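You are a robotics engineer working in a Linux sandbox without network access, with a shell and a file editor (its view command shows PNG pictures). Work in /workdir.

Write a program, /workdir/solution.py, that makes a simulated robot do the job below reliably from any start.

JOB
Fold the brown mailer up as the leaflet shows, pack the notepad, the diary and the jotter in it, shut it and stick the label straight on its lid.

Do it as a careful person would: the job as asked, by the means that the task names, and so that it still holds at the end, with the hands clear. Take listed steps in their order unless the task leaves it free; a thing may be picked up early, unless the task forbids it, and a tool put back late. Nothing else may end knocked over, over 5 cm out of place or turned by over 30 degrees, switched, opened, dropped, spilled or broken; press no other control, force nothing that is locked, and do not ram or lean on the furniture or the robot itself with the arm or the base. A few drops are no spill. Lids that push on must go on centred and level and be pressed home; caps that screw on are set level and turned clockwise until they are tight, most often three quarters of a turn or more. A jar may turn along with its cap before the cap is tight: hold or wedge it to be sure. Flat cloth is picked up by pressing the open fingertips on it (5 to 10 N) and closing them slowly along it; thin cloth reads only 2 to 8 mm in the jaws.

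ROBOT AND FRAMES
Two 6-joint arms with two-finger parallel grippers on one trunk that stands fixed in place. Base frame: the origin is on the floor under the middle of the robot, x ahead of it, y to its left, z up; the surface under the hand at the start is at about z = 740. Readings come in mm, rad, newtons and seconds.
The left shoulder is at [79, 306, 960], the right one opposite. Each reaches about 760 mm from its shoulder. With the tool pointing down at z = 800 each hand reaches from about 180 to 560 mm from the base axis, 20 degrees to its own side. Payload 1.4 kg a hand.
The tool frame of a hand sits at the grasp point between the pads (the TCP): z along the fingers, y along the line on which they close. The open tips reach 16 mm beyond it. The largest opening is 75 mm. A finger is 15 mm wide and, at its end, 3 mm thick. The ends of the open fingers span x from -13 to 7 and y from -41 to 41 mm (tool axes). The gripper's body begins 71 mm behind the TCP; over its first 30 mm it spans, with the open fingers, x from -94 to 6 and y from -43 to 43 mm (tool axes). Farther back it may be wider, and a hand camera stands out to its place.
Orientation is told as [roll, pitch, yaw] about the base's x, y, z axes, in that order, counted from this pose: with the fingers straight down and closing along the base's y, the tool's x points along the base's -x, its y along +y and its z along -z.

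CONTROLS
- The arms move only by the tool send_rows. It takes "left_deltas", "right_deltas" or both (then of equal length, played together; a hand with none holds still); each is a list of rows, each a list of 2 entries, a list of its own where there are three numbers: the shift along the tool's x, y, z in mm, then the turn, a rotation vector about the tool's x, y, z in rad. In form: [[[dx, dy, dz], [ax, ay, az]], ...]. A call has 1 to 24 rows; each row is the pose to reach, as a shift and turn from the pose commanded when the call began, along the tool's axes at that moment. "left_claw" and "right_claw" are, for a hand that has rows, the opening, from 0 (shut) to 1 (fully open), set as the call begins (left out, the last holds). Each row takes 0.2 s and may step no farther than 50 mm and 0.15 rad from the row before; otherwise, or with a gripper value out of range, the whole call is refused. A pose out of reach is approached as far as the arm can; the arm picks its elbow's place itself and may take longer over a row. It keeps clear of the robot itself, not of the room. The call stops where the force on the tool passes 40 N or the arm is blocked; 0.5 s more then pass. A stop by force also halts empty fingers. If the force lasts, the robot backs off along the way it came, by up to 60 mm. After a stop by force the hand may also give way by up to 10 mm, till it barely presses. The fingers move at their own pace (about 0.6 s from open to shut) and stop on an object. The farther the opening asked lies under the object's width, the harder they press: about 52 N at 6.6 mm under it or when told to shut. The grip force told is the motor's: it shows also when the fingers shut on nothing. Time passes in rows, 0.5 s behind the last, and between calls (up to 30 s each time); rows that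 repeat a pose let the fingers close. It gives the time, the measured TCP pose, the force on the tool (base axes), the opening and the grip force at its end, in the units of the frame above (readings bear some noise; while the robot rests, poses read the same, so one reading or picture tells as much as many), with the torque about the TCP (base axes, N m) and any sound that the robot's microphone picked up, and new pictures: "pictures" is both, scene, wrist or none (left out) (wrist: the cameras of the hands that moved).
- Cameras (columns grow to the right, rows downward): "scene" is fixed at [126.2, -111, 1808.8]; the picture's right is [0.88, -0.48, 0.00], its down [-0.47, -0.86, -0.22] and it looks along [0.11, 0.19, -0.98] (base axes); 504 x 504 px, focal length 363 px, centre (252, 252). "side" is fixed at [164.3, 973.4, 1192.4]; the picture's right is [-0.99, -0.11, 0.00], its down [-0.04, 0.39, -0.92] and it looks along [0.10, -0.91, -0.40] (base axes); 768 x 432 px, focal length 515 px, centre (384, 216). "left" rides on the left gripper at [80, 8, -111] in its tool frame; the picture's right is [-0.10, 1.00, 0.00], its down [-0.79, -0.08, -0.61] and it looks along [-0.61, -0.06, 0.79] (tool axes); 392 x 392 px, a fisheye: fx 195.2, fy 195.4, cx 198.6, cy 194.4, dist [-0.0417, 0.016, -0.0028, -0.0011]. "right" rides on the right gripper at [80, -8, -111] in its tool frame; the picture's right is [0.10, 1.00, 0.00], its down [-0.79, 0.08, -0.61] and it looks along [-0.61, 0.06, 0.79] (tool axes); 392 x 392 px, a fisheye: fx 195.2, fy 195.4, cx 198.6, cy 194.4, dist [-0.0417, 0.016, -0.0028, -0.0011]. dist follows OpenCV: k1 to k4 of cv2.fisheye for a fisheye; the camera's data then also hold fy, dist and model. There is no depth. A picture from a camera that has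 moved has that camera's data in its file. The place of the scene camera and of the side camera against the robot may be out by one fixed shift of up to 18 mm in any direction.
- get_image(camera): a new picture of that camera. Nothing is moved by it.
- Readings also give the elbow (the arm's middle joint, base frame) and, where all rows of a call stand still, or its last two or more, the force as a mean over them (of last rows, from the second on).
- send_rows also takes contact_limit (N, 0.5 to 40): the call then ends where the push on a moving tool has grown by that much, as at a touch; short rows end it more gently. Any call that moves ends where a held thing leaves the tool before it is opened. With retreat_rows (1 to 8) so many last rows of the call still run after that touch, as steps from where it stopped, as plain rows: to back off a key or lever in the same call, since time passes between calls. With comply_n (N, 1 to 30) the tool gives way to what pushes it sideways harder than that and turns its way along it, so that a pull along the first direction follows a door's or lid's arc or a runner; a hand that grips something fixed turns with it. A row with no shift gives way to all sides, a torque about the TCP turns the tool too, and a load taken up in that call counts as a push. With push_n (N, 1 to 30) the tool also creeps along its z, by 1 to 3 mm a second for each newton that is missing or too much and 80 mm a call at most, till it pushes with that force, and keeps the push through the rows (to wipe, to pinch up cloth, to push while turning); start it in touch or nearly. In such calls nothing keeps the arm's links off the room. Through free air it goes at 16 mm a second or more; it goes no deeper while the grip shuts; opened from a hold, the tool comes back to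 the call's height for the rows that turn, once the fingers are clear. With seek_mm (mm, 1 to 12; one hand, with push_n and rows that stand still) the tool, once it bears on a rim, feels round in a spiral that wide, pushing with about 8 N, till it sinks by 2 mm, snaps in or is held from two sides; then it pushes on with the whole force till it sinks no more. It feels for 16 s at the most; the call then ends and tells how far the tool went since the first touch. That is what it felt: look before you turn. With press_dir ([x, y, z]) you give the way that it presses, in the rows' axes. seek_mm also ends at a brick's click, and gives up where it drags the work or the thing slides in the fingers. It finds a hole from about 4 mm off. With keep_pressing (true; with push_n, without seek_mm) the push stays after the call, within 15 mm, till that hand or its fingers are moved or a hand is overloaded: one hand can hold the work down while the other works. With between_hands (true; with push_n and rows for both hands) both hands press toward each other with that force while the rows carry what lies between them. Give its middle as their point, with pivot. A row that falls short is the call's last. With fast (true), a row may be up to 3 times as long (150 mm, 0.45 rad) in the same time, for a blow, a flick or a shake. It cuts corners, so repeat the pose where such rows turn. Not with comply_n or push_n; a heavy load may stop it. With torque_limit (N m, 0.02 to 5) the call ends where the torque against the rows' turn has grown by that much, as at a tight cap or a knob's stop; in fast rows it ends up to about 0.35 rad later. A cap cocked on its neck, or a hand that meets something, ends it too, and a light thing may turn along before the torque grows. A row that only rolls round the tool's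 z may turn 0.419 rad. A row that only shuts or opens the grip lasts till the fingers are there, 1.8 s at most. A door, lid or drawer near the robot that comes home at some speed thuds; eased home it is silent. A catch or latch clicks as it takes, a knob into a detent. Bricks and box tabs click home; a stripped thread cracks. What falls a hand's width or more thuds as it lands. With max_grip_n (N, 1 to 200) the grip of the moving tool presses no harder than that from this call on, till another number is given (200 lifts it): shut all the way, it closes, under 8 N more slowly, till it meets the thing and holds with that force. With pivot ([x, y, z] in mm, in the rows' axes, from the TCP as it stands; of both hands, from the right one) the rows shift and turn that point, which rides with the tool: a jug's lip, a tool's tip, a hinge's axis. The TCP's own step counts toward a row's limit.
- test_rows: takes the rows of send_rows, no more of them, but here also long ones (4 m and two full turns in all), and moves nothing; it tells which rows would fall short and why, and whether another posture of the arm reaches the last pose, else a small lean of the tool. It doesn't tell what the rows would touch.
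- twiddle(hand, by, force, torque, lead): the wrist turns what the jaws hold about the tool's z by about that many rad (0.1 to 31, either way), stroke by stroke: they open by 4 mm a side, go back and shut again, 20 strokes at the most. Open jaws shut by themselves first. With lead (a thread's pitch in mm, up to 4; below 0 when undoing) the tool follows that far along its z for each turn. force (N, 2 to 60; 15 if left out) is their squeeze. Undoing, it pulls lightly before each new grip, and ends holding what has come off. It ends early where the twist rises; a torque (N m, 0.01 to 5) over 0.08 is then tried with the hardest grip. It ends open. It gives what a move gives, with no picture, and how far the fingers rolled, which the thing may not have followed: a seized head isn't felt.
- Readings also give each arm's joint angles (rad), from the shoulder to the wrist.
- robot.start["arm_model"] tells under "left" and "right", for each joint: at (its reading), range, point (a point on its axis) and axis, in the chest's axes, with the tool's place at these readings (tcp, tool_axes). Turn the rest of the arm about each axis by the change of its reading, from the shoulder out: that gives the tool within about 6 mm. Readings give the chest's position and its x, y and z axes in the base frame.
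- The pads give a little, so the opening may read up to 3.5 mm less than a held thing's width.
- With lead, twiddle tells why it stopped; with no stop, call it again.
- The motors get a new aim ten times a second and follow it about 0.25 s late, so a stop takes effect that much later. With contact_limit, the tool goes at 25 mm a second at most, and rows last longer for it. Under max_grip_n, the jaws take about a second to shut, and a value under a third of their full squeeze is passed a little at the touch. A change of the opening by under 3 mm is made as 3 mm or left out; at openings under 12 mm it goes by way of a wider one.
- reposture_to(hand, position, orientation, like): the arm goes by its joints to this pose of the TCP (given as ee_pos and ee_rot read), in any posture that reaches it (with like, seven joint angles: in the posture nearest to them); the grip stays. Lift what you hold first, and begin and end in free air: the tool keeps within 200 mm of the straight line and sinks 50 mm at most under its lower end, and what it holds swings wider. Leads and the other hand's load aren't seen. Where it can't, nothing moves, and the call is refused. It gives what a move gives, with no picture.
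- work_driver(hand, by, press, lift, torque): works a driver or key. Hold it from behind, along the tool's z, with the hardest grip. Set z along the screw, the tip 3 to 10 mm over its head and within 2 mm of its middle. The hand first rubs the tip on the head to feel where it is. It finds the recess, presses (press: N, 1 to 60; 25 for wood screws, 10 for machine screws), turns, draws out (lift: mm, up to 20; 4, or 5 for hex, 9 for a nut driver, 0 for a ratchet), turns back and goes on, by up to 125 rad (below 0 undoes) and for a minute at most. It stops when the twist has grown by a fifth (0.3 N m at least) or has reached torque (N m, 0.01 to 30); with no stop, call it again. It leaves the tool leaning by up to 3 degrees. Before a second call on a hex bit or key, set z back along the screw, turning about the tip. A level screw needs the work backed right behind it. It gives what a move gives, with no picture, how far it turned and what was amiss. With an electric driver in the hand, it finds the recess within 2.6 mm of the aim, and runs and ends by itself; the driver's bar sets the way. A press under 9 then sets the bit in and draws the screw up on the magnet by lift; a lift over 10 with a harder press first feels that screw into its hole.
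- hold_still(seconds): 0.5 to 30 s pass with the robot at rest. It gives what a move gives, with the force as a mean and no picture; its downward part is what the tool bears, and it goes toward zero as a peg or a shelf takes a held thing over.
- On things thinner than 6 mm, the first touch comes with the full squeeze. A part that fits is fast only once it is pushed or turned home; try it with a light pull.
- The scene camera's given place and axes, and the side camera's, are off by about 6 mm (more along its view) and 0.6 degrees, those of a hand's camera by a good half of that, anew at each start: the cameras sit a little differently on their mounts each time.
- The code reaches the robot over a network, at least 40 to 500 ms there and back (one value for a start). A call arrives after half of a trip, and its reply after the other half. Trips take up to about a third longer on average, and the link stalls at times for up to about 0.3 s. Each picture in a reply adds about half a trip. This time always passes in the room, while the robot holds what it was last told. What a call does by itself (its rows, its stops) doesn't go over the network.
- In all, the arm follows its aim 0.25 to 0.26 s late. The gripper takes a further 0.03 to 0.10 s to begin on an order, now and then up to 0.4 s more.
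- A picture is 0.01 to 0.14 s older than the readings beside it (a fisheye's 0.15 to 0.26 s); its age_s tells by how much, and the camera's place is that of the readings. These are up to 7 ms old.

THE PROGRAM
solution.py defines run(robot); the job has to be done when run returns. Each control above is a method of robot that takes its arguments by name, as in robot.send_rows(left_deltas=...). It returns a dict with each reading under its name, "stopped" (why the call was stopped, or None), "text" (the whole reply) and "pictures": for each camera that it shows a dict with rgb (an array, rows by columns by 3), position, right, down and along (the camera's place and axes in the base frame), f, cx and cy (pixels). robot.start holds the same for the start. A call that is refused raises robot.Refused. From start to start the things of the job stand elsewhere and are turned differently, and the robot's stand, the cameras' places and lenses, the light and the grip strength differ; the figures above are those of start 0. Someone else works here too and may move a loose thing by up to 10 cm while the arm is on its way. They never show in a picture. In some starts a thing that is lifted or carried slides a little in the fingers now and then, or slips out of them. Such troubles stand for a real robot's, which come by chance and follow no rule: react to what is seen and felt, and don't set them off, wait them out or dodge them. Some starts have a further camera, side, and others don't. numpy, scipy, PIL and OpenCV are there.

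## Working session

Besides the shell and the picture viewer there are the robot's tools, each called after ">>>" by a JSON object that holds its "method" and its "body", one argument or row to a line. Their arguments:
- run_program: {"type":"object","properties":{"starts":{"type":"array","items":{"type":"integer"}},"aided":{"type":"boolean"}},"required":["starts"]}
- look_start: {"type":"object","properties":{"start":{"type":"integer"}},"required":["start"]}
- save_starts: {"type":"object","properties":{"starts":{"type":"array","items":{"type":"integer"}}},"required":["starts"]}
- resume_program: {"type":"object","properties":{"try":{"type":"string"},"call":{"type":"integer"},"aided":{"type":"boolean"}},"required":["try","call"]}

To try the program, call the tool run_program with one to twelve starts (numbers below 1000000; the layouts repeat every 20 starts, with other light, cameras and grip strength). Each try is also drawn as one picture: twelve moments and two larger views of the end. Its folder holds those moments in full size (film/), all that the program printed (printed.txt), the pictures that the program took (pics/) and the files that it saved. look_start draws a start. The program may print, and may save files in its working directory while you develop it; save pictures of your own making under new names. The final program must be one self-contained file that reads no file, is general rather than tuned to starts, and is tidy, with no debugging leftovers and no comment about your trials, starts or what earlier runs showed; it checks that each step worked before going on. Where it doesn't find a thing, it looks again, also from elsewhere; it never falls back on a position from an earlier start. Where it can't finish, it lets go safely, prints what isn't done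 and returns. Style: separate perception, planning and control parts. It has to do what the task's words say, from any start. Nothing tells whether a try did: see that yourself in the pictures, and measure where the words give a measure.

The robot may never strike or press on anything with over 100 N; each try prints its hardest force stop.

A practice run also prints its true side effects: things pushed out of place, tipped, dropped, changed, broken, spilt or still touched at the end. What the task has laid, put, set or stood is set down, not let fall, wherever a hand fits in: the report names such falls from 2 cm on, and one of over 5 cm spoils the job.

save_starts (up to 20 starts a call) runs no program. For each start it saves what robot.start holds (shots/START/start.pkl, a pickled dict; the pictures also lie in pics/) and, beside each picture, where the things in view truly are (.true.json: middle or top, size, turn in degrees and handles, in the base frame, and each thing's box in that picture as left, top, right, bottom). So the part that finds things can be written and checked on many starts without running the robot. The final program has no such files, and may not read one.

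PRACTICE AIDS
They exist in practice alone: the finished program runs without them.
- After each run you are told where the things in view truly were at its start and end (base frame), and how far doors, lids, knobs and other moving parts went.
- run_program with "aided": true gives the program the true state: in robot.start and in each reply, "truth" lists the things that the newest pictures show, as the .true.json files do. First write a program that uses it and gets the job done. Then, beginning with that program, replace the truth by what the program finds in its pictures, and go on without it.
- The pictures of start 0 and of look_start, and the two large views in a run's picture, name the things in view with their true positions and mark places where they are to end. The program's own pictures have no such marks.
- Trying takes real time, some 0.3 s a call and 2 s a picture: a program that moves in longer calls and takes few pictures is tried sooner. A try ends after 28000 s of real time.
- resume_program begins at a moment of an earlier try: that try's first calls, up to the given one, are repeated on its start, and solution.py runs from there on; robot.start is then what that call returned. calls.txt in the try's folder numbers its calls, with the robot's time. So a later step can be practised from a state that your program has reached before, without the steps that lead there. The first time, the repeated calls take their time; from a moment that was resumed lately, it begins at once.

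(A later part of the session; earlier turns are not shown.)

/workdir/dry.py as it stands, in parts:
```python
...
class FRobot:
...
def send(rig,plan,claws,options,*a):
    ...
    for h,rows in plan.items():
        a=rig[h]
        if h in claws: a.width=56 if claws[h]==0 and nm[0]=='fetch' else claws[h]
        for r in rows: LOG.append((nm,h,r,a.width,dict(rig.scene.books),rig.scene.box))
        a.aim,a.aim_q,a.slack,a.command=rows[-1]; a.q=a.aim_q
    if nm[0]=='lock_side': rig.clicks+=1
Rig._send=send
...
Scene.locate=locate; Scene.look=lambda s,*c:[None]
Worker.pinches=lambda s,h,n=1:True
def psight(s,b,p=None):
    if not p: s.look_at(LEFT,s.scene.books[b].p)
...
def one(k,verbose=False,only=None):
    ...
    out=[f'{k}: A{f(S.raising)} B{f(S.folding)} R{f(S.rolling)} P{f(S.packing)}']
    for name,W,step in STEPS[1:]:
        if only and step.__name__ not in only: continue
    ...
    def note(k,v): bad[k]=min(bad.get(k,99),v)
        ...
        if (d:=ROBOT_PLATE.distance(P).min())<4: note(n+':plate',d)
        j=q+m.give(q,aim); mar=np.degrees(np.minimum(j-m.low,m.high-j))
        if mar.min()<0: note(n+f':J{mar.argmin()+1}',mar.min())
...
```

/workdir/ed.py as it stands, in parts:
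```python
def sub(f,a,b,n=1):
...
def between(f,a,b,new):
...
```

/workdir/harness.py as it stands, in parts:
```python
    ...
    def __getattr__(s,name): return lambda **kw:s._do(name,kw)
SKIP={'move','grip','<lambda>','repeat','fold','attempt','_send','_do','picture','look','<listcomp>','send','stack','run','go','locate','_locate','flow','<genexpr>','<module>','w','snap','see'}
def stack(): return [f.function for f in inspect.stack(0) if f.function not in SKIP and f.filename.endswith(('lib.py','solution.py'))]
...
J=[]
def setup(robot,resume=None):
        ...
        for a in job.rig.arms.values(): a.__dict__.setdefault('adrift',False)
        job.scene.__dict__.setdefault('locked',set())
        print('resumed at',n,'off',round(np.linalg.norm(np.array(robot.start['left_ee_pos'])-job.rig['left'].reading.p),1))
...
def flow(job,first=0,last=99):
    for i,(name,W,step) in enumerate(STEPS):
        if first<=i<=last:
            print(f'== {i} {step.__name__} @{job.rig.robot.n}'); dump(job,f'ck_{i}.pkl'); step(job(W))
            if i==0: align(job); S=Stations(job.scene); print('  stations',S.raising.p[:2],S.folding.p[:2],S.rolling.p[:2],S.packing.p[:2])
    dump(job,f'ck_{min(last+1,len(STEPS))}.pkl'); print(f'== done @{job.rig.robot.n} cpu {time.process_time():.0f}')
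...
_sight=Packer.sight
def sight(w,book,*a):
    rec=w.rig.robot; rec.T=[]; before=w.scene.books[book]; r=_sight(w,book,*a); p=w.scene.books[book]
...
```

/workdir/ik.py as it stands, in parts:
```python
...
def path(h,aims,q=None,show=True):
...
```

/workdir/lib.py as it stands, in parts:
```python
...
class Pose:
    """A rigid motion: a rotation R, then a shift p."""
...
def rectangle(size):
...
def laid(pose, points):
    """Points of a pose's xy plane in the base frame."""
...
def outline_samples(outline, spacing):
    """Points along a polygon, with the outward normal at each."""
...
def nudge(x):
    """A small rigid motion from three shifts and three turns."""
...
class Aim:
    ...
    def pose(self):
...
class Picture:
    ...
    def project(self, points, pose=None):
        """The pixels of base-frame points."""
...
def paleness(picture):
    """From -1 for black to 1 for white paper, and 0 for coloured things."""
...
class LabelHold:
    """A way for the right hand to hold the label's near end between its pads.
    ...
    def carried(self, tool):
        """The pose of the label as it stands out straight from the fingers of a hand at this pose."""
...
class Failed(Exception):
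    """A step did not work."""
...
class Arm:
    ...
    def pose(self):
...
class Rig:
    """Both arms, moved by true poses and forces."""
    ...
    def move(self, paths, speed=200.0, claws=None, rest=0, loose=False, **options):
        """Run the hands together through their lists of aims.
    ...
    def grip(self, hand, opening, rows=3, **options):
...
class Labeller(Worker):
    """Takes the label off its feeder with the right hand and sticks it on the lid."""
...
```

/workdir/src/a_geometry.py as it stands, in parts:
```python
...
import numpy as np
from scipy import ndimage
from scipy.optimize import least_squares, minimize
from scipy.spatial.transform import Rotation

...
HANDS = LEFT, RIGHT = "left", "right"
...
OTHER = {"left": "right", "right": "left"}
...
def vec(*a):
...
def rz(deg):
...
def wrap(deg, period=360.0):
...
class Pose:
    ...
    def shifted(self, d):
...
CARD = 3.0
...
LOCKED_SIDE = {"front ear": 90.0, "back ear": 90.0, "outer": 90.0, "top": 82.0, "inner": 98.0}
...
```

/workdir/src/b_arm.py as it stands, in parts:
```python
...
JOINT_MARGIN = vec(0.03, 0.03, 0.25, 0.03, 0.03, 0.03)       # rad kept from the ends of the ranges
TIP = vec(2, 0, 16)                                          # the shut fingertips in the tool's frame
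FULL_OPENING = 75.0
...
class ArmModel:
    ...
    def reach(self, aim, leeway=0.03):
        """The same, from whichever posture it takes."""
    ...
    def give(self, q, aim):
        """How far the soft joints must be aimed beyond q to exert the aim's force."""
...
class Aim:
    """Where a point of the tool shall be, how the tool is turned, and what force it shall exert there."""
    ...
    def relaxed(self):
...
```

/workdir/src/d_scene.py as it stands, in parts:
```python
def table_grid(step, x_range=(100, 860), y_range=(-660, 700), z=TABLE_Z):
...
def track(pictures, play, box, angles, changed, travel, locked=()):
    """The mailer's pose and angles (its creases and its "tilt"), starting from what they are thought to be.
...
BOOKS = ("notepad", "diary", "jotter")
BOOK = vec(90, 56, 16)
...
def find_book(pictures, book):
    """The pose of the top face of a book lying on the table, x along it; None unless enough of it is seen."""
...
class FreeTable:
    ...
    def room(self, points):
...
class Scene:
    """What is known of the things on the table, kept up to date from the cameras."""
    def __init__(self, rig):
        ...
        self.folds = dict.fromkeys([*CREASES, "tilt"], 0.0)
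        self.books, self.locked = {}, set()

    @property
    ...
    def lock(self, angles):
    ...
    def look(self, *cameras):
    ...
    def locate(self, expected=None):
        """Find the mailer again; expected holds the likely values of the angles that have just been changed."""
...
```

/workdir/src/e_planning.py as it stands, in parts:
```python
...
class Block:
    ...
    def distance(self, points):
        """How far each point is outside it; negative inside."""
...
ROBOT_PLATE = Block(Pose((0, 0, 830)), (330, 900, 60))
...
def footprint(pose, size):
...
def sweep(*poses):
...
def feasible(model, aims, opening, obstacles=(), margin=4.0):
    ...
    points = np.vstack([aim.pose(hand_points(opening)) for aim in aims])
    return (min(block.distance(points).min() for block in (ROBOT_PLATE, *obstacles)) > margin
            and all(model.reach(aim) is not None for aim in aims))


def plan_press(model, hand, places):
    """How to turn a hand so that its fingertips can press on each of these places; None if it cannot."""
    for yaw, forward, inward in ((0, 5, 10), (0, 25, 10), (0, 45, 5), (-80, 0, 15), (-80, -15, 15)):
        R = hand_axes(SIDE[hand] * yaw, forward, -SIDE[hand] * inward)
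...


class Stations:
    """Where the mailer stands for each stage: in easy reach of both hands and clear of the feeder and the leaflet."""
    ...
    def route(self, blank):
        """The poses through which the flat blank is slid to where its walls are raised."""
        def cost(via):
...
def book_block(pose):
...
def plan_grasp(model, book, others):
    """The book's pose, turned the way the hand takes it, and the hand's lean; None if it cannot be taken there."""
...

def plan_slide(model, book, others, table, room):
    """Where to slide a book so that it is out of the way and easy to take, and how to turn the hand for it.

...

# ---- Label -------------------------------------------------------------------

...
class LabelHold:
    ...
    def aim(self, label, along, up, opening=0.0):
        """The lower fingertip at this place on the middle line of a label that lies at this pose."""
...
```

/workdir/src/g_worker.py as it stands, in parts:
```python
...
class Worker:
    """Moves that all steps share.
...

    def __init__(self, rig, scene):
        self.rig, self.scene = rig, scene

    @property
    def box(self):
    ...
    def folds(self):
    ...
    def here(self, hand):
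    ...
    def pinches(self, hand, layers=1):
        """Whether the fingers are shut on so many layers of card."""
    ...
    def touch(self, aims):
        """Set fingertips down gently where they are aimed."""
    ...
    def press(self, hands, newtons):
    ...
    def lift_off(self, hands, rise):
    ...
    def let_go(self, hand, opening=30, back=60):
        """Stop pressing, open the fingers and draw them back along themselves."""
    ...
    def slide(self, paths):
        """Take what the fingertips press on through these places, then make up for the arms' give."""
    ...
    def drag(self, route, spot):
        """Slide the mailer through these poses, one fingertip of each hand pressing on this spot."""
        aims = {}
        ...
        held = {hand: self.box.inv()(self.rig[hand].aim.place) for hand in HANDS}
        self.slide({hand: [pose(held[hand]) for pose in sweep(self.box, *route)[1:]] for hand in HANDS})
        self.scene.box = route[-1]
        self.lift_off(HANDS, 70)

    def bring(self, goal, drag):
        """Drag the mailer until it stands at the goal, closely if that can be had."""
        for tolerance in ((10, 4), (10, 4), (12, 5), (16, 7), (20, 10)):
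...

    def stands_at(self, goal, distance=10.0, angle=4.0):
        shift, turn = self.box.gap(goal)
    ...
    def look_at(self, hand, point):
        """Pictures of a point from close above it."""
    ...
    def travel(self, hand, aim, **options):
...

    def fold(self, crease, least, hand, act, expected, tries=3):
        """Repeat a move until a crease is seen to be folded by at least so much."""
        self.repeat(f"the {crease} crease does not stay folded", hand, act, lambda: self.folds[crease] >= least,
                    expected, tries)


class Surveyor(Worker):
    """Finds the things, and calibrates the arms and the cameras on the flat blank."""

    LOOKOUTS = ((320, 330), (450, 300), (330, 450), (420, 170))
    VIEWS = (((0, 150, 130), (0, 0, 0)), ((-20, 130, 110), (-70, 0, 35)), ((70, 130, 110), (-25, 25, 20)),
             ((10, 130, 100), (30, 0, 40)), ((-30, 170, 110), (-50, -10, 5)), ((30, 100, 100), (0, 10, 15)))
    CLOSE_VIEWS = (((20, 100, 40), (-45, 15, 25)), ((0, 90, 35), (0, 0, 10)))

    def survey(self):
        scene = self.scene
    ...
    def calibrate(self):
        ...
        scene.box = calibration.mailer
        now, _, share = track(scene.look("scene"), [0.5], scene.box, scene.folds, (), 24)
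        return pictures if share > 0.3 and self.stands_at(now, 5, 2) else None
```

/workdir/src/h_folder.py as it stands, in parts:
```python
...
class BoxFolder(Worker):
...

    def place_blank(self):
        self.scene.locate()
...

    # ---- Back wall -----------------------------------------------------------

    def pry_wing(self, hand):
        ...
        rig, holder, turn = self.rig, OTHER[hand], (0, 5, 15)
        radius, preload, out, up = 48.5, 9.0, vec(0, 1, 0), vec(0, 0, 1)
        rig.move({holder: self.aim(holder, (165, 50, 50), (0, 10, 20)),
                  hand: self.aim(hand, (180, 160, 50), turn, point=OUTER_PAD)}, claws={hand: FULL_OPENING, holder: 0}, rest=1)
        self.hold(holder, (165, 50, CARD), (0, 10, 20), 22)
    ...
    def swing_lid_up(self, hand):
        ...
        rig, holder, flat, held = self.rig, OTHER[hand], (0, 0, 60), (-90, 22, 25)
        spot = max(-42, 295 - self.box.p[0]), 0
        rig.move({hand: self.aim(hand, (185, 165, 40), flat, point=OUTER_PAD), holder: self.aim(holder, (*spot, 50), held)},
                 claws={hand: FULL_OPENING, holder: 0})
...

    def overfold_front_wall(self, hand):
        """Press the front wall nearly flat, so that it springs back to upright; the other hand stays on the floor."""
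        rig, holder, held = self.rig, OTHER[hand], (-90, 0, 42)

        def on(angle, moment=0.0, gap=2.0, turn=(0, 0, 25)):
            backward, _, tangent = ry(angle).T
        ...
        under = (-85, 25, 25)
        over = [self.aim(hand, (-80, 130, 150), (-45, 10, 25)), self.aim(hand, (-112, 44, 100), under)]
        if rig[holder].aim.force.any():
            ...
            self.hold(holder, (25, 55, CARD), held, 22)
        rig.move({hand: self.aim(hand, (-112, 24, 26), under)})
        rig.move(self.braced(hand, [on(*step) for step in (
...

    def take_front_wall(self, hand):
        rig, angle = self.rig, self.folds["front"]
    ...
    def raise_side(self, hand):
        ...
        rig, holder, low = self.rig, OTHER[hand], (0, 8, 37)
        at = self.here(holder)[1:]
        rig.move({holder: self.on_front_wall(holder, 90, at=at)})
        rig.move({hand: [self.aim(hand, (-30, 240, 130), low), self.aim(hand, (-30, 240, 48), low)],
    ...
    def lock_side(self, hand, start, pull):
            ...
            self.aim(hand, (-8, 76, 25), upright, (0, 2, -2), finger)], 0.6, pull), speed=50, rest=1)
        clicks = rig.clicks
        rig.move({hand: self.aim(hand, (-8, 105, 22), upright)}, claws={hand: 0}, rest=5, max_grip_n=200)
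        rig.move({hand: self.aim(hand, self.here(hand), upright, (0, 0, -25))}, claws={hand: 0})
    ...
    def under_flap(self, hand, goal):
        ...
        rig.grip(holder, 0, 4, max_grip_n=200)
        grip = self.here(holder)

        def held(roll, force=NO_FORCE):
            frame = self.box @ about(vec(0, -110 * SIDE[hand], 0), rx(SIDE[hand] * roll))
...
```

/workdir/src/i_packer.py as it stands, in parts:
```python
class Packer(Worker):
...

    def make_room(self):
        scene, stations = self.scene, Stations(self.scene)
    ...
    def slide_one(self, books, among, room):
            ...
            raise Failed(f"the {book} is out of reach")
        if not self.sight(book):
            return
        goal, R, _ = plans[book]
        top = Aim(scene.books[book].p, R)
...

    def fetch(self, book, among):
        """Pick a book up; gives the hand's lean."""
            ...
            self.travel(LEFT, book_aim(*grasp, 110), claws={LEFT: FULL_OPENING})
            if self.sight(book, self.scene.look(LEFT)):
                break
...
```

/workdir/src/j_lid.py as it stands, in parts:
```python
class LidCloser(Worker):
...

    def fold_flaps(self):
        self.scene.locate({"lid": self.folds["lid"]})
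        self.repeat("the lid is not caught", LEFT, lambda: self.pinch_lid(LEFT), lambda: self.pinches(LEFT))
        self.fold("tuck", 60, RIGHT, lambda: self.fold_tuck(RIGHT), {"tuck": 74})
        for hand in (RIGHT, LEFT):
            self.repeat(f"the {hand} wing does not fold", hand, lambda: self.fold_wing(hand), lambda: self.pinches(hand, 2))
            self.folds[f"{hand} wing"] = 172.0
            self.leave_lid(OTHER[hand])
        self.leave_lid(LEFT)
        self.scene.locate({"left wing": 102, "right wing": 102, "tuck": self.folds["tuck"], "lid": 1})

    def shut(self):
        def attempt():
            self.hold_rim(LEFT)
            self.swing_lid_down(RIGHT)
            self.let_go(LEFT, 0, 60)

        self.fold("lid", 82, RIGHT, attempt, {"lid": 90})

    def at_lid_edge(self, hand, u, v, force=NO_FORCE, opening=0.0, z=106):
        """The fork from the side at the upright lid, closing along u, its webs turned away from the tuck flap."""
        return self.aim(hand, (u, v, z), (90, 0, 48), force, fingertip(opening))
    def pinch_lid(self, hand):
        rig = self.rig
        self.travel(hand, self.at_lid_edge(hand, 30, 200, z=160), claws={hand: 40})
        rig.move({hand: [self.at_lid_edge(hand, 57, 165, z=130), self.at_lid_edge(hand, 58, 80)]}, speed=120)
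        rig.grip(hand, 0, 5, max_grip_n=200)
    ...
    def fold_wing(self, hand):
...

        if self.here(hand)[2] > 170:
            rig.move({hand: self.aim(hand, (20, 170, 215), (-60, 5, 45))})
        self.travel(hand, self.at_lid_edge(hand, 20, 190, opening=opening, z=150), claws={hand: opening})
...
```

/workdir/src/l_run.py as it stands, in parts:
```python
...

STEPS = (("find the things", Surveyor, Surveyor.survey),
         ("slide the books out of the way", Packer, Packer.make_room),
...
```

View /workdir/v/a.png

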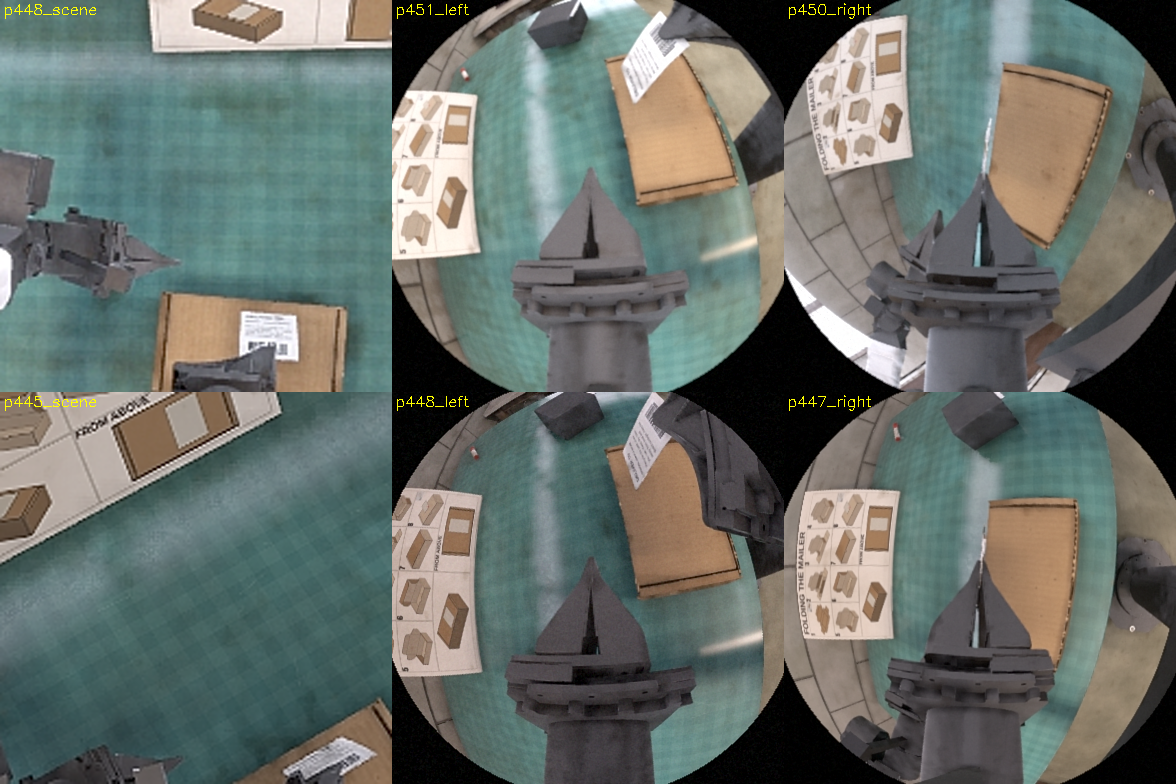

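```bash
cd /workdir && cat > t60.py <<'E'
from t50 import *
np.set_printoptions(precision=1,suppress=True)
def fit(pictures,pose,free,near=-20):
    points, normals = outline_samples(rectangle(LABEL), 2.0); k=points[:,0]>near; points,normals=points[k],normals[k]
    layers=[paleness(p) for p in pictures]; pin=Pose((-31,0,0))
    S=np.array([2,2,2,2,2,2.]); 
    def placed(x):
        y=np.zeros(6); y[free]=x; return pose@pin@nudge(y)@pin.inv()
    def drop(x,band):
        rings=laid(placed(x),points+band*vec(-1,-.5,.5,1)[:,None,None]*normals)
        return np.mean([vec(.5,.5,-.5,-.5)@p.at(l,rings).mean(1) for p,l in zip(pictures,layers)])
    x=np.zeros(len(free))
    for band in (8.,4.,2.5):
        x=minimize(lambda y:-drop(y,band),x,method='Nelder-Mead',options={'initial_simplex':x+np.vstack([0*x,np.eye(len(x))*band/2]),'xatol':.05,'fatol':1e-4}).x
    return placed(x),drop(x,4.),x
ims=[]
for run,n,hold in (('129_start22',451,(42,0,1)),('129_start26',446,(50,0,1)),('129_start29',448,(35,-30,1))):
    job,P=load(run,(n-3,n)); J=pickle.load(open(f'runs/{run}/ck/{n}.pkl','rb'))[1]; h=LabelHold(*hold); meant=h.carried(J.rig[RIGHT].pose)
    t=[t for t in P[0].truth+P[1].truth if t['name']=='label'][0]; print(run,P[0].pose.p,{k:t[k] for k in t if k not in('box','name')},'true',meant.inv()(J.offset(t['centre'])),'meant yaw',round(meant.yaw,1))
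    for name,pp,free in (('scene',P[:1],[0,1,5]),('left',P[1:],[0,1,5]),('both',P,[0,1,5,4]),('both6',P,[0,1,5,4,2,3])):
        s,d,x=fit(pp,meant,free); print('   ',name,meant.inv()(s.p),x,round(d,2))
        if name=='scene':
            im=P[0].rgb[...,::-1]; c=P[0].project(meant.p).astype(int); im=cv2.resize(im[c[1]-30:c[1]+30,c[0]-30:c[0]+30],None,fx=7,fy=7,interpolation=cv2.INTER_CUBIC)
            for Q,col in ((meant,(255,0,0)),(s,(0,0,255))): cv2.polylines(im,[np.round((P[0].project(laid(Q,rectangle(LABEL)))-c+30.5)*7).astype(np.int32)],True,col,1)
            ims.append(im)
cv2.imwrite('v/a.png',np.hstack(ims))
E
python3 t60.py
```

```text
129_start22 [ 260.1   26.4 1830. ] {'centre': [358.0, -31.0, 870.0], 'size': [62.0, 90.0, 0.0], 'yaw': -93.0, 'tilt': 54, 'foot_top_z': [834.0, 906.0]} true [-6.6  4.  -3. ] meant yaw -3.1
    scene [ 5.7  5.4 -0. ] [5.7 3.4 3.7] 0.56
    left [-13.8   6.5   0. ] [-13.6   3.3   6. ] 0.92
    both [-10.5   5.1  -1.3] [-10.5   3.8   2.4   2.5] 0.89
    both6 [-10.7   5.1  -1.2] [-10.6   3.8   2.5   2.7   0.3  -0.5] 0.89
129_start26 [ 241.1  405.6 1751.9] {'centre': [355.0, 9.0, 865.0], 'size': [62.0, 90.0, 0.0], 'yaw': -90.0, 'tilt': 47, 'foot_top_z': [833.0, 897.0]} true [-3.8  3.3 -2.8] meant yaw -0.2
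    scene [-10.7   6.4  -0. ] [-10.7   4.3   3.7] 0.91
    left [-10.4   6.2   0. ] [-10.3   3.2   5.4] 1.1
    both [-8.7  5.3 -0.9] [-8.6  3.2  3.9  1.6] 1.02
    both6 [-7.8  5.1 -1.1] [-7.7  3.6  2.7  2.8  0.4 -1.2] 1.03
129_start29 [  86.2  232.3 2094.5] {'centre': [377.0, -26.0, 877.0], 'size': [62.0, 90.0, 0.0], 'yaw': -90.0, 'tilt': 61, 'foot_top_z': [838.0, 915.0]} true [-7.9  1.8 -3.8] meant yaw -0.1
    scene [3.9 3.8 0. ] [ 3.9  4.4 -1.1] 0.4
    left [-16.7   4.2   0. ] [-16.6   1.2   5.5] 0.85
    both [-9.7  1.2 -2.3] [-9.6  0.9  0.5  4.3] 0.86
    both6 [-10.5   1.3  -2.2] [-10.4   0.8   0.9   4.   -0.   -0.3] 0.86
```

View /workdir/v/a.png

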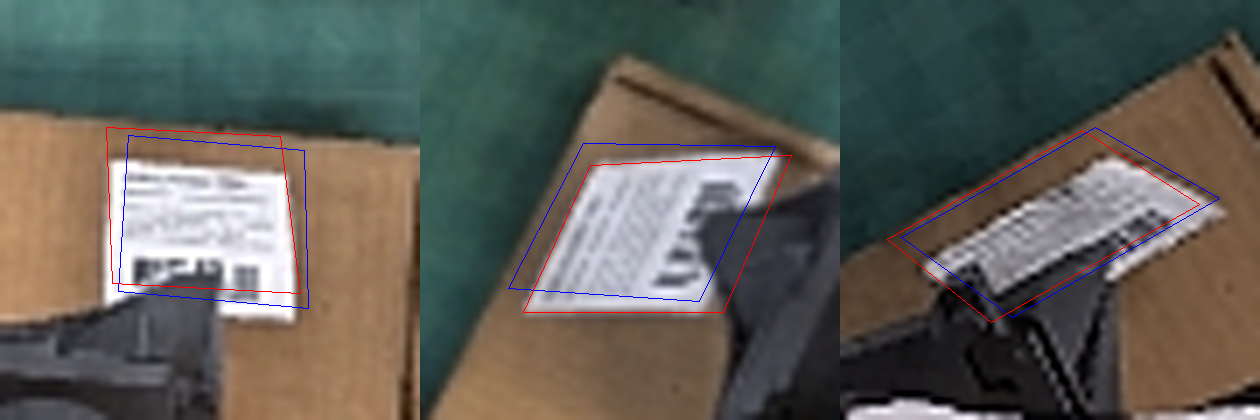

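```bash
cd /workdir && sed -n '/== 11/,$p' runs/129_start23/log.txt | cut -c1-160 | head -24; echo; sed -n '1,/== 2/p' runs/129_start21/log.txt | cut -c1-160;  sed -n '/== 8/,$p' runs/129_start21/log.txt | cut -c1-160; for k in 22 23 26 27 28 29; do echo $k; sed -n '/== 1 /,/== 3/p' runs/129_start$k/log.txt | cut -c1-120| grep -v ==;  grep fetch runs/129_start$k/log.txt | awk '$(NF-2)>4' ; done
```

```text
== 11 stick @378
  [381] rect sight (-3.2,-1.3,1.5) drop 1.32 ('true', array([-4.,  1.,  0.]))
   hold 35 45 -1 station [360.  45.] 20 label [ 241. -225.] 34
  [397] loc bring (366,44,13)    
  [409] loc bring (366,44,13)    
  [421] loc bring (366,44,13)    
  [433] loc bring (366,43,13)    
  [436] rect sight (-3.2,-1.2,1.8) drop 1.37 ('true', array([-4.,  1.,  0.]))
   hold 35 45 -1 station [360.  43.] 20 label [ 241. -225.] 35
  [452] loc bring (366,43,13)    
  [464] loc bring (366,43,13)    
  [476] loc bring (365,43,13)    
  [488] loc bring (365,43,13)    
  [491] rect sight (-2.8,-1.1,1.7) drop 1.37 ('true', array([-4.,  1.,  0.]))
   hold 35 45 -1 station [360.  44.] 20 label [ 241. -224.] 35
  [507] loc bring (365,43,13)    
  [519] loc bring (365,43,13)    
  [531] loc bring (365,43,13)    
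  [534] rect sight (-3.7,-1.7,1.9) drop 1.33 ('true', array([-4.,  1.,  0.]))
   hold 35 45 -1 station [360.  43.] 20 label [ 241. -225.] 35
  [550] loc bring (365,43,13)    
  [562] loc bring (365,43,13)    
  [574] loc bring (365,43,13)    
EXC Failed the label cannot be taken [('stick', 2102)]

== 0 survey @0
  offset [-11.   3.] 0.2 errs ['3,1,1', '-1,1,0', '-0,-1,-0', '2,3,3']
  stations [335.   0.] [390.   0.] [400.   0.] [360.   0.]
== 1 make_room @38
  [41] slide_one diary [574. 279.] 36 moved 0 err -1,1,0
  [51] slide_one diary [524. 312.] 36 moved 3 err -2,1,0
  [54] slide_one jotter [422. 230.] 90 moved 1 err -1,-2,1
  [72] slide_one jotter [402. 309.] 90 moved 7 err 1,-6,1
  [75] slide_one notepad [581. 142.] 18 moved 1 err 3,-1,-1
  [86] slide_one notepad [509. 423.] 22 moved 3 err 2,1,0
== 2 place_blank @86
== 8 pack @316
  [319] fetch notepad [509. 423.] 21 moved 0 err 2,1,-0
  [321] fetch notepad [511. 424.] 22 moved 2 err ?
   BLOCKED the notepad is not between the fingers fetch/pack
  [329] packed notepad False (array([145., 432.,   8.]), -68, 0)
  [332] fetch notepad [507. 432.] 22 moved 8 err 1,2,-0
  [334] fetch notepad [509. 432.] 23 moved 2 err ?
   BLOCKED the notepad is not between the fingers fetch/pack
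  [342] packed notepad False (array([136., 467.,   8.]), -67, 0)
  [345] fetch notepad [497. 467.] 23 moved 37 err 1,2,-0
  [347] fetch notepad [499. 466.] 23 moved 2 err ?
   BLOCKED the notepad is not between the fingers fetch/pack
  [355] packed notepad False (array([133., 476.,   8.]), -68, 0)
  [358] fetch notepad [495. 476.] 22 moved 11 err 1,2,-1
  [360] fetch notepad [497. 475.] 22 moved 3 err ?
   BLOCKED the notepad is not between the fingers fetch/pack
  [368] packed notepad False (array([129., 491.,   8.]), -69, 0)
EXC Failed the notepad does not get into the mailer [('pack', 1906)]
 [368] at exc l [-24 215 131] e[1 -0 1] F[2 1 -1] w68 | r [-43 -330 200] e[1 -3 0] F[-1 1 -0] w30
  [372] exc (364,-3,0)    
END
22
  [41] slide_one jotter [626. 263.] 164 moved 1 err -1,1,2
  [51] slide_one jotter [529. 343.] 163 moved 4 err 1,-1,1
  [54] slide_one diary [416. 306.] 111 moved 0 err -2,-2,-0
  [66] slide_one diary [295. 311.] 110 moved 6 err -3,-2,-0
  [69] loc place_blank (395,35,-32)    
  [81] loc bring (343,7,-3)    
  [93] loc bring (335,2,2)    
23
  [41] slide_one jotter [508. 372.] 40 moved 2 err -0,-1,-1
  [51] slide_one jotter [509. 430.] 41 moved 5 err -1,-3,-1
  [54] loc place_blank (349,102,1)    
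  [66] loc bring (339,122,3)    
26
  [41] slide_one notepad [232. 410.] 9 moved 2 err -4,-0,0
  [51] slide_one notepad [269. 450.] 9 moved 1 err -4,-1,0
  [54] slide_one notepad [270. 450.] 9 moved 2 err -2,-0,0
  [64] slide_one notepad [271. 449.] 9 moved 1 err -2,-1,0
  [67] slide_one jotter [556. 341.] 120 moved 2 err 1,-2,0
  [77] slide_one jotter [527. 495.] 120 moved 2 err 1,-2,0
  [80] loc place_blank (320,43,-3)    
  [92] loc bring (332,93,3)    
27
  [41] slide_one notepad [547. 292.] 98 moved 0 err -1,0,-1
  [51] slide_one notepad [523. 372.] 99 moved 4 err -1,1,-0
  [54] slide_one diary [428. 241.] 116 moved 0 err 1,-1,-0
  [64] slide_one diary [437. 478.] 118 moved 3 err 1,-1,1
  [67] loc place_blank (274,89,-11)    
  [78] loc bring (329,14,4)    
28
  [41] slide_one notepad [334. 239.] 91 moved 1 err -0,-3,-1
  [51] slide_one notepad [332. 314.] 92 moved 3 err -0,-3,1
  [54] slide_one jotter [630. 171.] 8 moved 5 err -5,-2,-0
  [65] slide_one jotter [529. 452.] 9 moved 4 err -3,-2,0
  [68] loc place_blank (430,-45,-26)    
  [80] loc bring (350,-2,-3)    
  [91] loc bring (338,1,3)    
  [293] fetch diary [481. 336.] 99 moved 27 err -2,1,1
29
  [41] slide_one notepad [476. 272.] 148 moved 2 err 4,-3,-2
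  [53] slide_one notepad [373. 314.] 150 moved 3 err 3,-3,1
  [56] loc place_blank (414,-17,22)    
  [67] loc bring (342,-3,9)    
  [297] fetch jotter [580. 287.] 142 moved 41 err -43,-3,-3
  [302] fetch jotter [590. 292.] 144 moved 10 err -34,2,-1
   BLOCKED the jotter is not between the fingers fetch/pack
  [313] fetch jotter [630. 296.] 141 moved 41 err -3,3,0
```

```bash
cd /workdir && cp -r src src_bak_129 && cat > /tmp/e.py <<'E'
import sys; sys.path.insert(0,'/workdir')
from ed import *
# ---- elbow
sub('src/b_arm.py',"TIP = vec(2, 0, 16) ","ELBOW_BENT = 0.7                                             # rad; a straighter arm strays from its readings\nTIP = vec(2, 0, 16) ")
sub('src/e_planning.py',"""    return (min(block.distance(points).min() for block in (ROBOT_PLATE, *obstacles)) > margin
            and all(model.reach(aim) is not None for aim in aims))""",
"""    return (min(block.distance(points).min() for block in (ROBOT_PLATE, *obstacles)) > margin
            and all(q is not None and q[2] > ELBOW_BENT for q in map(model.reach, aims)))""")
sub('src/e_planning.py',"((0, 5, 10), (0, 25, 10), (0, 45, 5), (-80, 0, 15), (-80, -15, 15))","((0, 5, 10), (0, 25, 10), (0, 45, 5), (0, 58, 10), (-80, 0, 15), (-80, -15, 15))")
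sub('src/a_geometry.py',"from scipy import ndimage\n","from scipy import ndimage, sparse\n")
sub('src/a_geometry.py',"from scipy.spatial.transform","from scipy.sparse.csgraph import dijkstra\nfrom scipy.spatial.transform")
# ---- slides
between('src/e_planning.py',"def plan_slide(","# ---- Label ---",'''def cheapest_ways(tolls, start):
    """From one cell of a grid to each other: the least sum of tolls, and the cell passed last on that way."""
    cells = np.arange(tolls.size).reshape(tolls.shape)
    pairs = ((cells[1:], cells[:-1], 1), (cells[:, 1:], cells[:, :-1], 1),
             (cells[1:, 1:], cells[:-1, :-1], 2 ** 0.5), (cells[1:, :-1], cells[:-1, 1:], 2 ** 0.5))
    a, b, lengths = np.hstack([[a.ravel(), b.ravel(), np.full(a.size, length)] for a, b, length in pairs])
    a, b = a.astype(int), b.astype(int)
    graph = sparse.csr_matrix((lengths * (tolls.flat[a] + tolls.flat[b]) / 2, (a, b)), shape=(tolls.size,) * 2)
    return dijkstra(graph, directed=False, indices=start, return_predecessors=True)


def plan_slide(model, book, others, table, room):
    """A way to slide a book to where it is out of the way and easy to take: its places, the hand's turn, its cost.

    room(points, at_goal) tells how far sets of points are from what must stay free, at the goal or on the way.
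    """
    grid = table_grid(12, (200, 700), (60, 640), book.p[2])
    places = grid.reshape(-1, 3)
    outlines = places[:, None] + footprint(book, BOOK) - book.p
    apart = np.min([np.full(len(places), 99.0)] + [book_block(other).distance(outlines - (0, 0, 8)).min(1) for other in others], 0)
    on_table_by = table.room(outlines).min(1)
    tight = (18 - apart).clip(0) + (10 - room(outlines, False)).clip(0) + (10 - on_table_by).clip(0)
    start = np.linalg.norm(places - book.p, axis=1).argmin()
    costs, before = cheapest_ways((12 + 4 * tight).reshape(grid.shape[:2]), start)
    costs += 20 * ((24 - room(outlines, True)).clip(0) + (25 - on_table_by).clip(0) + (36 - apart).clip(0) / 2)
    easy = (places[:, 0] > 270) & (np.linalg.norm(places - model.points[0], axis=1) < 510)
    for i in np.flatnonzero(easy)[np.argsort(costs[easy])][:60]:
        if all(plan_grasp(model, Pose(places[i] + (dx, 0, 0), book.R), others) for dx in (-8, 8)):
            way = [i]
            while way[0] != start:
                way.insert(0, before[way[0]])
            way = np.vstack([ndimage.uniform_filter1d(places[way], 3, axis=0, mode="nearest")[1:-1], places[i]])
            R = plan_press(model, LEFT, (book.p, *way[::-6]))
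            if R is not None:
                return way, R, costs[i] - np.linalg.norm(places[i] - book.p)
    return None


''')
between('src/i_packer.py',"    def sight(","    def make_room(",'''    def sight(self, book, among, pictures=None):
        """Find a book again, searching for it if need be; tells whether it lay where it was thought to be."""
        books = self.scene.books
        before = books[book]
        found = find_book(pictures, book) if pictures else None
        for point in (before.p, *((x, y, before.p[2]) for x, y in ((450, 330), (300, 330), (560, 230), (430, 480)))):
            if not found:
                pictures = self.look_at(LEFT, vec(*point))
                found = find_book(pictures, book)
        if not found:
            raise Failed(f"the {book} is not found")
        books[book] = found
        for other in among:
            if other != book and np.linalg.norm(books[other].p - found.p) < 220:
                books[other] = find_book(pictures, other) or books[other]
        return np.linalg.norm(found.p - before.p) < 12 and abs(wrap(found.yaw - before.yaw, 180)) < 10

''')
between('src/i_packer.py',"        if not self.sight(book):\n            return\n        goal, R, _","    def fetch(",'''        if not self.sight(book, among):
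            return
        way, R, _ = plans[book]
        top = Aim(scene.books[book].p, R)
        try:
            self.travel(LEFT, top.shifted((0, 0, 50)), claws={LEFT: 0})
            self.touch({LEFT: top})
            self.press([LEFT], 5)
            self.slide({LEFT: [vec(x, y, self.rig[LEFT].aim.place[2]) for x, y, _ in way]})
            self.lift_off([LEFT], 50)
        except Blocked:
            self.back_off(LEFT)
        scene.books[book] = Pose(way[-1], scene.books[book].R)
        self.sight(book, among)

    def pack(self):
        for layer in range(self.scene.packed, len(BOOKS)):
            book = BOOKS[layer]
            for _ in range(4):
                try:
                    self.stow(self.fetch(book, BOOKS[layer:]), layer)
                except Blocked:
                    self.set_down()
                if self.lies_packed(book, layer):
                    break
            else:
                raise Failed(f"the {book} does not get into the mailer")
            self.scene.packed += 1

''')
sub('src/i_packer.py',"        self.sight(book)\n        for _ in range(6):","        self.sight(book, among)\n        for _ in range(6):")
sub('src/i_packer.py',"if self.sight(book, self.scene.look(LEFT)):","if self.sight(book, among, self.scene.look(LEFT)):")
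sub('src/d_scene.py',"self.books, self.locked = {}, set()","self.books, self.locked = {}, set()\n        self.packed, self.labelled = 0, False")
# ---- calibration check
sub('src/g_worker.py',"""        now, _, share = track(scene.look("scene"), [0.5], scene.box, scene.folds, (), 24)
""","""        now, _, share = track(next(self.look_round()), [0.5, 1.5, 1.5], scene.box, scene.folds, (), 24)
""")
# ---- drag overshoot
sub('src/g_worker.py',"""        self.slide({hand: [pose(held[hand]) for pose in sweep(self.box, *route)[1:]] for hand in HANDS})
""","""        most = np.degrees(self.DRAG_PLAY / spot[1])
        beyond = route[-1] @ Pose(R=rz(np.clip(route[-1].yaw - self.box.yaw, -most, most)))
        self.slide({hand: [pose(held[hand]) for pose in sweep(self.box, *route[:-1], beyond)[1:]] for hand in HANDS})
""")
sub('src/g_worker.py',"""    def __init__(self, rig, scene):
        self.rig, self.scene = rig, scene
""","""    DRAG_PLAY = 8.0     # mm that the fingertips move against each other before the mailer turns with them

    def __init__(self, rig, scene):
        self.rig, self.scene = rig, scene
""")
between('src/g_worker.py',"    def bring(","    def stands_at(","")
between('src/g_worker.py',"    def fold(self","class Surveyor",'''    def fold(self, crease, least, hand, act, expected, tries=3):
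        """Repeat a move until a crease is seen to be folded by at least so much."""
        if self.folds[crease] < least:
            self.repeat(f"the {crease} crease does not stay folded", hand, act, lambda: self.folds[crease] >= least,
                        expected, tries)

    def start_over(self, creases):
        """Clear both hands and see where the mailer is and how these creases stand."""
        for hand in HANDS:
            self.back_off(hand)
        if self.box:
            self.scene.locate({crease: self.folds[crease] for crease in creases if crease not in self.scene.locked})


''')
# ---- folder
between('src/h_folder.py',"    def place_blank(","    # ---- Back wall",'''    def place_blank(self, tolerances=((10, 4), (10, 4), (12, 5), (16, 7), (20, 10))):
        """Drag the blank until it stands where its walls are raised, closely if that can be had."""
        stations = Stations(self.scene)
        for tolerance in tolerances:
            if self.stands_at(stations.raising, *tolerance):
                return
            self.drag(stations.route(self.box), (np.clip(350 - self.box.p[0], 0, 40), 145, CARD))
        raise Failed("the blank does not slide into place")

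    def keep_in_place(self):
        self.place_blank([(30, 12)] * 3)

    def raise_back_wall(self):
        def attempt():
            self.fold("left wing", 9, LEFT, lambda: self.pry_wing(LEFT), {"left wing": 12}, tries=5)
            self.swing_lid_up(LEFT)

        self.fold("back", 32, LEFT, attempt, {"back": 45, "left wing": 14, "lid": 0})

    def raise_front_wall(self):
        def attempt():
            self.keep_in_place()
            self.tip_back(LEFT)
            self.folds["tilt"] = self.folds["back"] - 2
            self.scene.locate()
            self.catch_front_wall(RIGHT)
            self.bend_front_wall(RIGHT, Stations(self.scene).folding)

        self.fold("front", 40, RIGHT, attempt, {"front": 52, "tilt": 0})
        self.folds.update({f"{hand} front ear": SPLAYED_EAR for hand in HANDS})
        self.fold("front", 74, LEFT, lambda: self.overfold_front_wall(LEFT), {"front": 85})

    def fold_ears(self):
        def attempt():
            if hand == LEFT:
                self.hold_down(RIGHT)
            else:
                self.hold_front_wall(LEFT)
            self.fold_ear(hand, wall)

        for hand in HANDS:
            for wall in ("front", "back"):
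                self.fold(f"{hand} {wall} ear", 60, hand, attempt, {f"{hand} {wall} ear": 88, wall: self.folds[wall]})

    def fold_right_wall(self):
        if "right outer" not in self.scene.locked:
            self.fold("right outer", 25, RIGHT, lambda: self.raise_side(RIGHT), {"right outer": 40, "back": self.folds["back"]})
            self.hold_floor(RIGHT)
            if self.pinches(LEFT):
                self.let_go(LEFT)
            self.travel(LEFT, self.aim(LEFT, (-30, 180, 170), (-45, 10, 40)))
            self.scene.locate({"back": self.folds["back"]})
            self.repeat("the lid is not caught", LEFT, lambda: self.take_lid(LEFT),
                        lambda: self.pinches(LEFT) and self.folds["back"] > 78, {"back": 88, "lid": 2})
            self.lift_off([RIGHT], 120)
            self.rig.move({RIGHT: [self.aim(RIGHT, place, (0, 10, 42)) for place in ((-25, 200, 150), (-15, 228, 95))]})
            self.scene.locate({"right outer": self.folds["right outer"]})
            self.rig.move({RIGHT: self.aim(RIGHT, (-12, 218, 64), (0, 10, 42))})
            self.lock_side(RIGHT, self.folds["right outer"], 5)
            self.release_lid(LEFT)
        self.scene.locate({"back": 85, "left wing": 0})

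    def fold_left_wall(self):
        stations = Stations(self.scene)
        self.hold_side_wall(RIGHT)
        if "left outer" not in self.scene.locked:
            self.under_flap(LEFT, stations.rolling)
            self.lock_side(LEFT, 30, 0)
            self.let_go(LEFT, 30, 80)
            self.scene.locate({"back": 90})
        self.carry(RIGHT, stations.packing)
        self.let_go(RIGHT, 30, 80)
        self.step_aside(RIGHT)
        walls = {f"{hand} {crease}": angle for hand in HANDS for crease, angle in LOCKED_SIDE.items()}
        watched = [name for name in walls if name.endswith(("outer", "inner"))]
        self.scene.locate({name: walls[name] for name in watched})
        if min(self.folds[name] for name in watched) < 80:
            raise Failed("a side wall has sprung open")
        self.scene.lock({"front": 90.0, "back": 90.0, **walls})

''')
sub('src/h_folder.py',"""        radius, preload, out, up = 48.5, 9.0, vec(0, 1, 0), vec(0, 0, 1)
""","""        radius, preload, out, up = 48.5, 9.0, vec(0, 1, 0), vec(0, 0, 1)
        self.keep_in_place()
""")
sub('src/h_folder.py',"""        spot = max(-42, 295 - self.box.p[0]), 0
""","""        self.keep_in_place()
        spot = max(-42, 295 - self.box.p[0]), 0
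""")
sub('src/h_folder.py','''        rig, holder, held = self.rig, OTHER[hand], (-90, 0, 42)

        def on(angle, moment=0.0, gap=2.0''','''        rig = self.rig

        def on(angle, moment=0.0, gap=2.0''')
between('src/h_folder.py',"        over = [self.aim(hand, (-80, 130, 150)","        rig.move({hand: self.aim(hand, (-112, 24, 26), under)})",'''        self.hold_down(OTHER[hand])
        rig.move({hand: [self.aim(hand, (-80, 130, 150), (-45, 10, 25)), self.aim(hand, (-112, 44, 100), under)]},
                 claws={hand: 0})
''')
sub('src/h_folder.py',"    def overfold_front_wall(self, hand):",'''    def hold_down(self, hand):
        """Keep a fingertip pressed on the floor, clear of the front wall's swing."""
        turn = (-90, 0, 42)
        if not self.rig[hand].aim.force.any():
            self.travel(hand, self.aim(hand, (-10, 80, 100), turn), claws={hand: 0})
            self.rig.move({hand: self.aim(hand, (25, 55, 50), turn)})
            self.hold(hand, (25, 55, CARD), turn, 22)

    def overfold_front_wall(self, hand):''')
sub('src/h_folder.py',"    def take_front_wall(self, hand):",'''    def hold_front_wall(self, hand):
        """Keep the front wall pinched upright; the other hand steadies the floor until it is."""
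        other = OTHER[hand]
        if not self.pinches(hand):
            self.hold_down(other)
            self.repeat("the front wall is not caught", hand, lambda: self.take_front_wall(hand),
                        lambda: self.pinches(hand), {"front": 90})
            self.lift_off([other], 90)
            self.rig.move({other: self.aim(other, (-40, 200, 130), (20, 5, 20))})
            self.scene.locate({"back": self.folds["back"]})

    def take_front_wall(self, hand):''')
sub('src/h_folder.py',"""        at = self.here(holder)[1:]
""","""        self.hold_front_wall(holder)
        at = self.here(holder)[1:]
""")
between('src/h_folder.py',"        clicks = rig.clicks\n","        grip = self.here(holder)\n\n        def held(roll",'''        self.click_home(hand)

    def click_home(self, hand):
        """Squeeze the rolled wall flat, then pull it down in an ever lighter grip until its tabs drop into their slots."""
        rig, upright, clicks = self.rig, (0, 30, 0), self.rig.clicks
        for height in (22, 22, 28, 16, 24):
            rig.move({hand: self.aim(hand, (-8, 105, height), upright)}, claws={hand: 0}, rest=5, max_grip_n=200)
            if self.pinches(hand, 3):
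                rig.move({hand: self.aim(hand, self.here(hand), upright, (0, 0, -25))}, claws={hand: 0})
                for squeeze in (14, 10, 8, 6, 4):
                    if rig.clicks < clicks + 2:
                        rig.grip(hand, 0, 4, max_grip_n=squeeze)
                rig.move({hand: rig[hand].aim.shifted(0, (0, 0, -10))}, rest=1)
            if rig.clicks > clicks:
                return self.scene.lock({f"{hand} {crease}": angle for crease, angle in LOCKED_SIDE.items()})
            rig.move({hand: rig[hand].aim.relaxed()}, rest=1)
            rig.move({hand: self.aim(hand, (-8, 102, 22), upright)}, claws={hand: 30}, rest=2)
        raise Failed(f"the {hand} wall does not click into the floor")

    def hold_side_wall(self, hand):
        rig, turn = self.rig, (0, 25, 0)
        if rig[hand].aim.force.any():
            rig.move({hand: rig[hand].aim.relaxed()}, rest=1)
            rig.grip(hand, 25)
        else:
            self.travel(hand, self.aim(hand, (-40, 105, 130), turn), claws={hand: 40})
            rig.move({hand: self.aim(hand, (-12, 105, 75), turn)})
        rig.move({hand: self.aim(hand, (-5, 105, 30), turn)}, speed=100, rest=1)
        rig.grip(hand, 0, 4, max_grip_n=200)
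        if not self.pinches(hand, 3):
            raise Failed(f"the {hand} wall is not caught")

    def under_flap(self, hand, goal):
        """The other hand tilts the box by its finished wall, so that a finger gets under the flat flap."""
        rig, holder, low, turn = self.rig, OTHER[hand], (0, 10, 45), (0, 25, 0)
''')
sub('src/g_worker.py','''        """Slide the mailer through these poses, one fingertip of each hand pressing on this spot."""''','''        """Slide the mailer through these poses, one fingertip of each hand pressing on this spot, and look again."""''')
sub('src/g_worker.py',"""        self.lift_off(HANDS, 70)

""","""        self.lift_off(HANDS, 70)
        self.scene.locate()

""")
# ---- lid
between('src/j_lid.py',"    def fold_flaps(","    def at_lid_edge(",'''    def fold_flaps(self):
        self.scene.locate({"lid": self.folds["lid"]})
        self.repeat("the lid is not caught", LEFT, lambda: self.pinch_lid(LEFT), lambda: self.pinches(LEFT) or self.pinches(LEFT, 2))
        self.fold("tuck", 60, RIGHT, lambda: self.fold_tuck(RIGHT), {"tuck": 74})
        for hand in (RIGHT, LEFT):
            self.repeat(f"the {hand} wing does not fold", hand, lambda: self.fold_wing(hand), lambda: self.pinches(hand, 2))
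            self.folds[f"{hand} wing"] = 172.0
            self.leave_lid(OTHER[hand])
        self.leave_lid(LEFT)
        self.scene.locate({"left wing": 102, "right wing": 102, "tuck": self.folds["tuck"], "lid": 1})

    def shut(self):
        def attempt():
            self.hold_rim(LEFT)
            self.swing_lid_down(RIGHT)
            self.let_go(LEFT, 0, 60)

        self.fold("lid", 82, RIGHT, attempt, {"lid": 90})
        self.scene.lock(dict.fromkeys(("lid", "tuck", "left wing", "right wing"), 90.0))

''')
sub('src/j_lid.py',"""        if self.here(hand)[2] > 170:
""","""        if rig[hand].aim.force.any():
            self.leave_lid(hand)
        elif self.here(hand)[2] > 170:
""")
# ---- run
between('src/l_run.py',"STEPS = (",None,'''# What is to be done, by whom and how, and the creases that may have moved if it goes wrong.
STEPS = (("find the things", Surveyor, Surveyor.survey, ()),
         ("slide the books out of the way", Packer, Packer.make_room, ()),
         ("lay the blank straight", BoxFolder, BoxFolder.place_blank, ()),
         ("raise the back wall", BoxFolder, BoxFolder.raise_back_wall, ("back", "left wing")),
         ("raise the front wall", BoxFolder, BoxFolder.raise_front_wall, ("tilt", "front", "back")),
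         ("fold the ears in", BoxFolder, BoxFolder.fold_ears, ("front", "back")),
         ("fold the right wall", BoxFolder, BoxFolder.fold_right_wall, ("back", "right outer", "right top", "right inner")),
         ("fold the left wall", BoxFolder, BoxFolder.fold_left_wall, ("back", "left outer", "left top", "left inner")),
         ("pack the books", Packer, Packer.pack, ()),
         ("fold the lid's flaps", LidCloser, LidCloser.fold_flaps, ("lid", "tuck", "left wing", "right wing")),
         ("shut the lid", LidCloser, LidCloser.shut, ("lid", "tuck", "left wing", "right wing")),
         ("stick the label on", Labeller, Labeller.stick, ()))


def persist(worker, step, creases, tries=3):
    """Do a step; where it goes wrong, clear the hands, look again and take it up from how things then are."""
    for _ in range(tries - 1):
        try:
            return step(worker)
        except Failed as trouble:
            print(f"Trying again: {trouble}.")
            worker.start_over(creases)
    return step(worker)


def run(robot):
    rig = Rig(robot)
    scene = Scene(rig)
    for index, (_, worker, step, creases) in enumerate(STEPS):
        try:
            persist(worker(rig, scene), step, creases)
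        except (Failed, robot.Refused) as trouble:
            print(f"Stopped: {trouble}.")
            print("Not done:", "; ".join(left[0] for left in STEPS[index:]) + ".")
            break
    else:
        print("The mailer is folded, packed, shut and labelled.")
    for hand in HANDS:
        with suppress(robot.Refused):
            Worker(rig, scene).back_off(hand)
''')
sub('harness.py',"for i,(name,W,step) in enumerate(STEPS):","for i,(name,W,step,creases) in enumerate(STEPS):")
sub('harness.py',"step(job(W))\n","persist(job(W),step,creases)\n")
sub('harness.py',"job.scene.__dict__.setdefault('locked',set())","[job.scene.__dict__.setdefault(*x) for x in (('packed',0),('labelled',False))]")
sub('harness.py',"SKIP={'move',","SKIP={'persist','move',")
sub('dry.py',"for name,W,step in STEPS[1:]:","for name,W,step,_ in STEPS[1:]:")
sub('dry.py',"def psight(s,b,p=None):","def psight(s,b,among,p=None):")
sub('dry.py',"if nm[0]=='lock_side'","if nm[0]=='click_home'")
sub('dry.py',"Worker.pinches=lambda s,h,n=1:True","Worker.pinches=lambda s,h,n=1:n==3 or s.rig[h].aim.force.any() and LAST.get(h) in('take_front_wall','raise_side','take_lid','pinch_lid','fold_wing') or LAST.get(h)=='catch_front_wall'\nLAST={}")
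sub('dry.py',"        a=rig[h]\n","        a=rig[h]\n        if len(plan)==1: LAST[h]=nm[0]\n")
sub('dry.py',"        j=q+m.give(q,aim);","        if q[2]<.7: note(n+':elb',q[2]*100)\n        j=q+m.give(q,aim);")
E
python3 /tmp/e.py && python3 build.py && cat ed.py
```

```text
def sub(f,a,b,n=1):
    f='/workdir/'+f; s=open(f).read(); assert s.count(a)>=1,(f,a); open(f,'w').write(s.replace(a,b) if n==0 else s.replace(a,b,n))
def between(f,a,b,new):
    f='/workdir/'+f; s=open(f).read(); i=s.index(a); j=s.index(b,i+1) if b else len(s); open(f,'w').write(s[:i]+new+s[j:])
```

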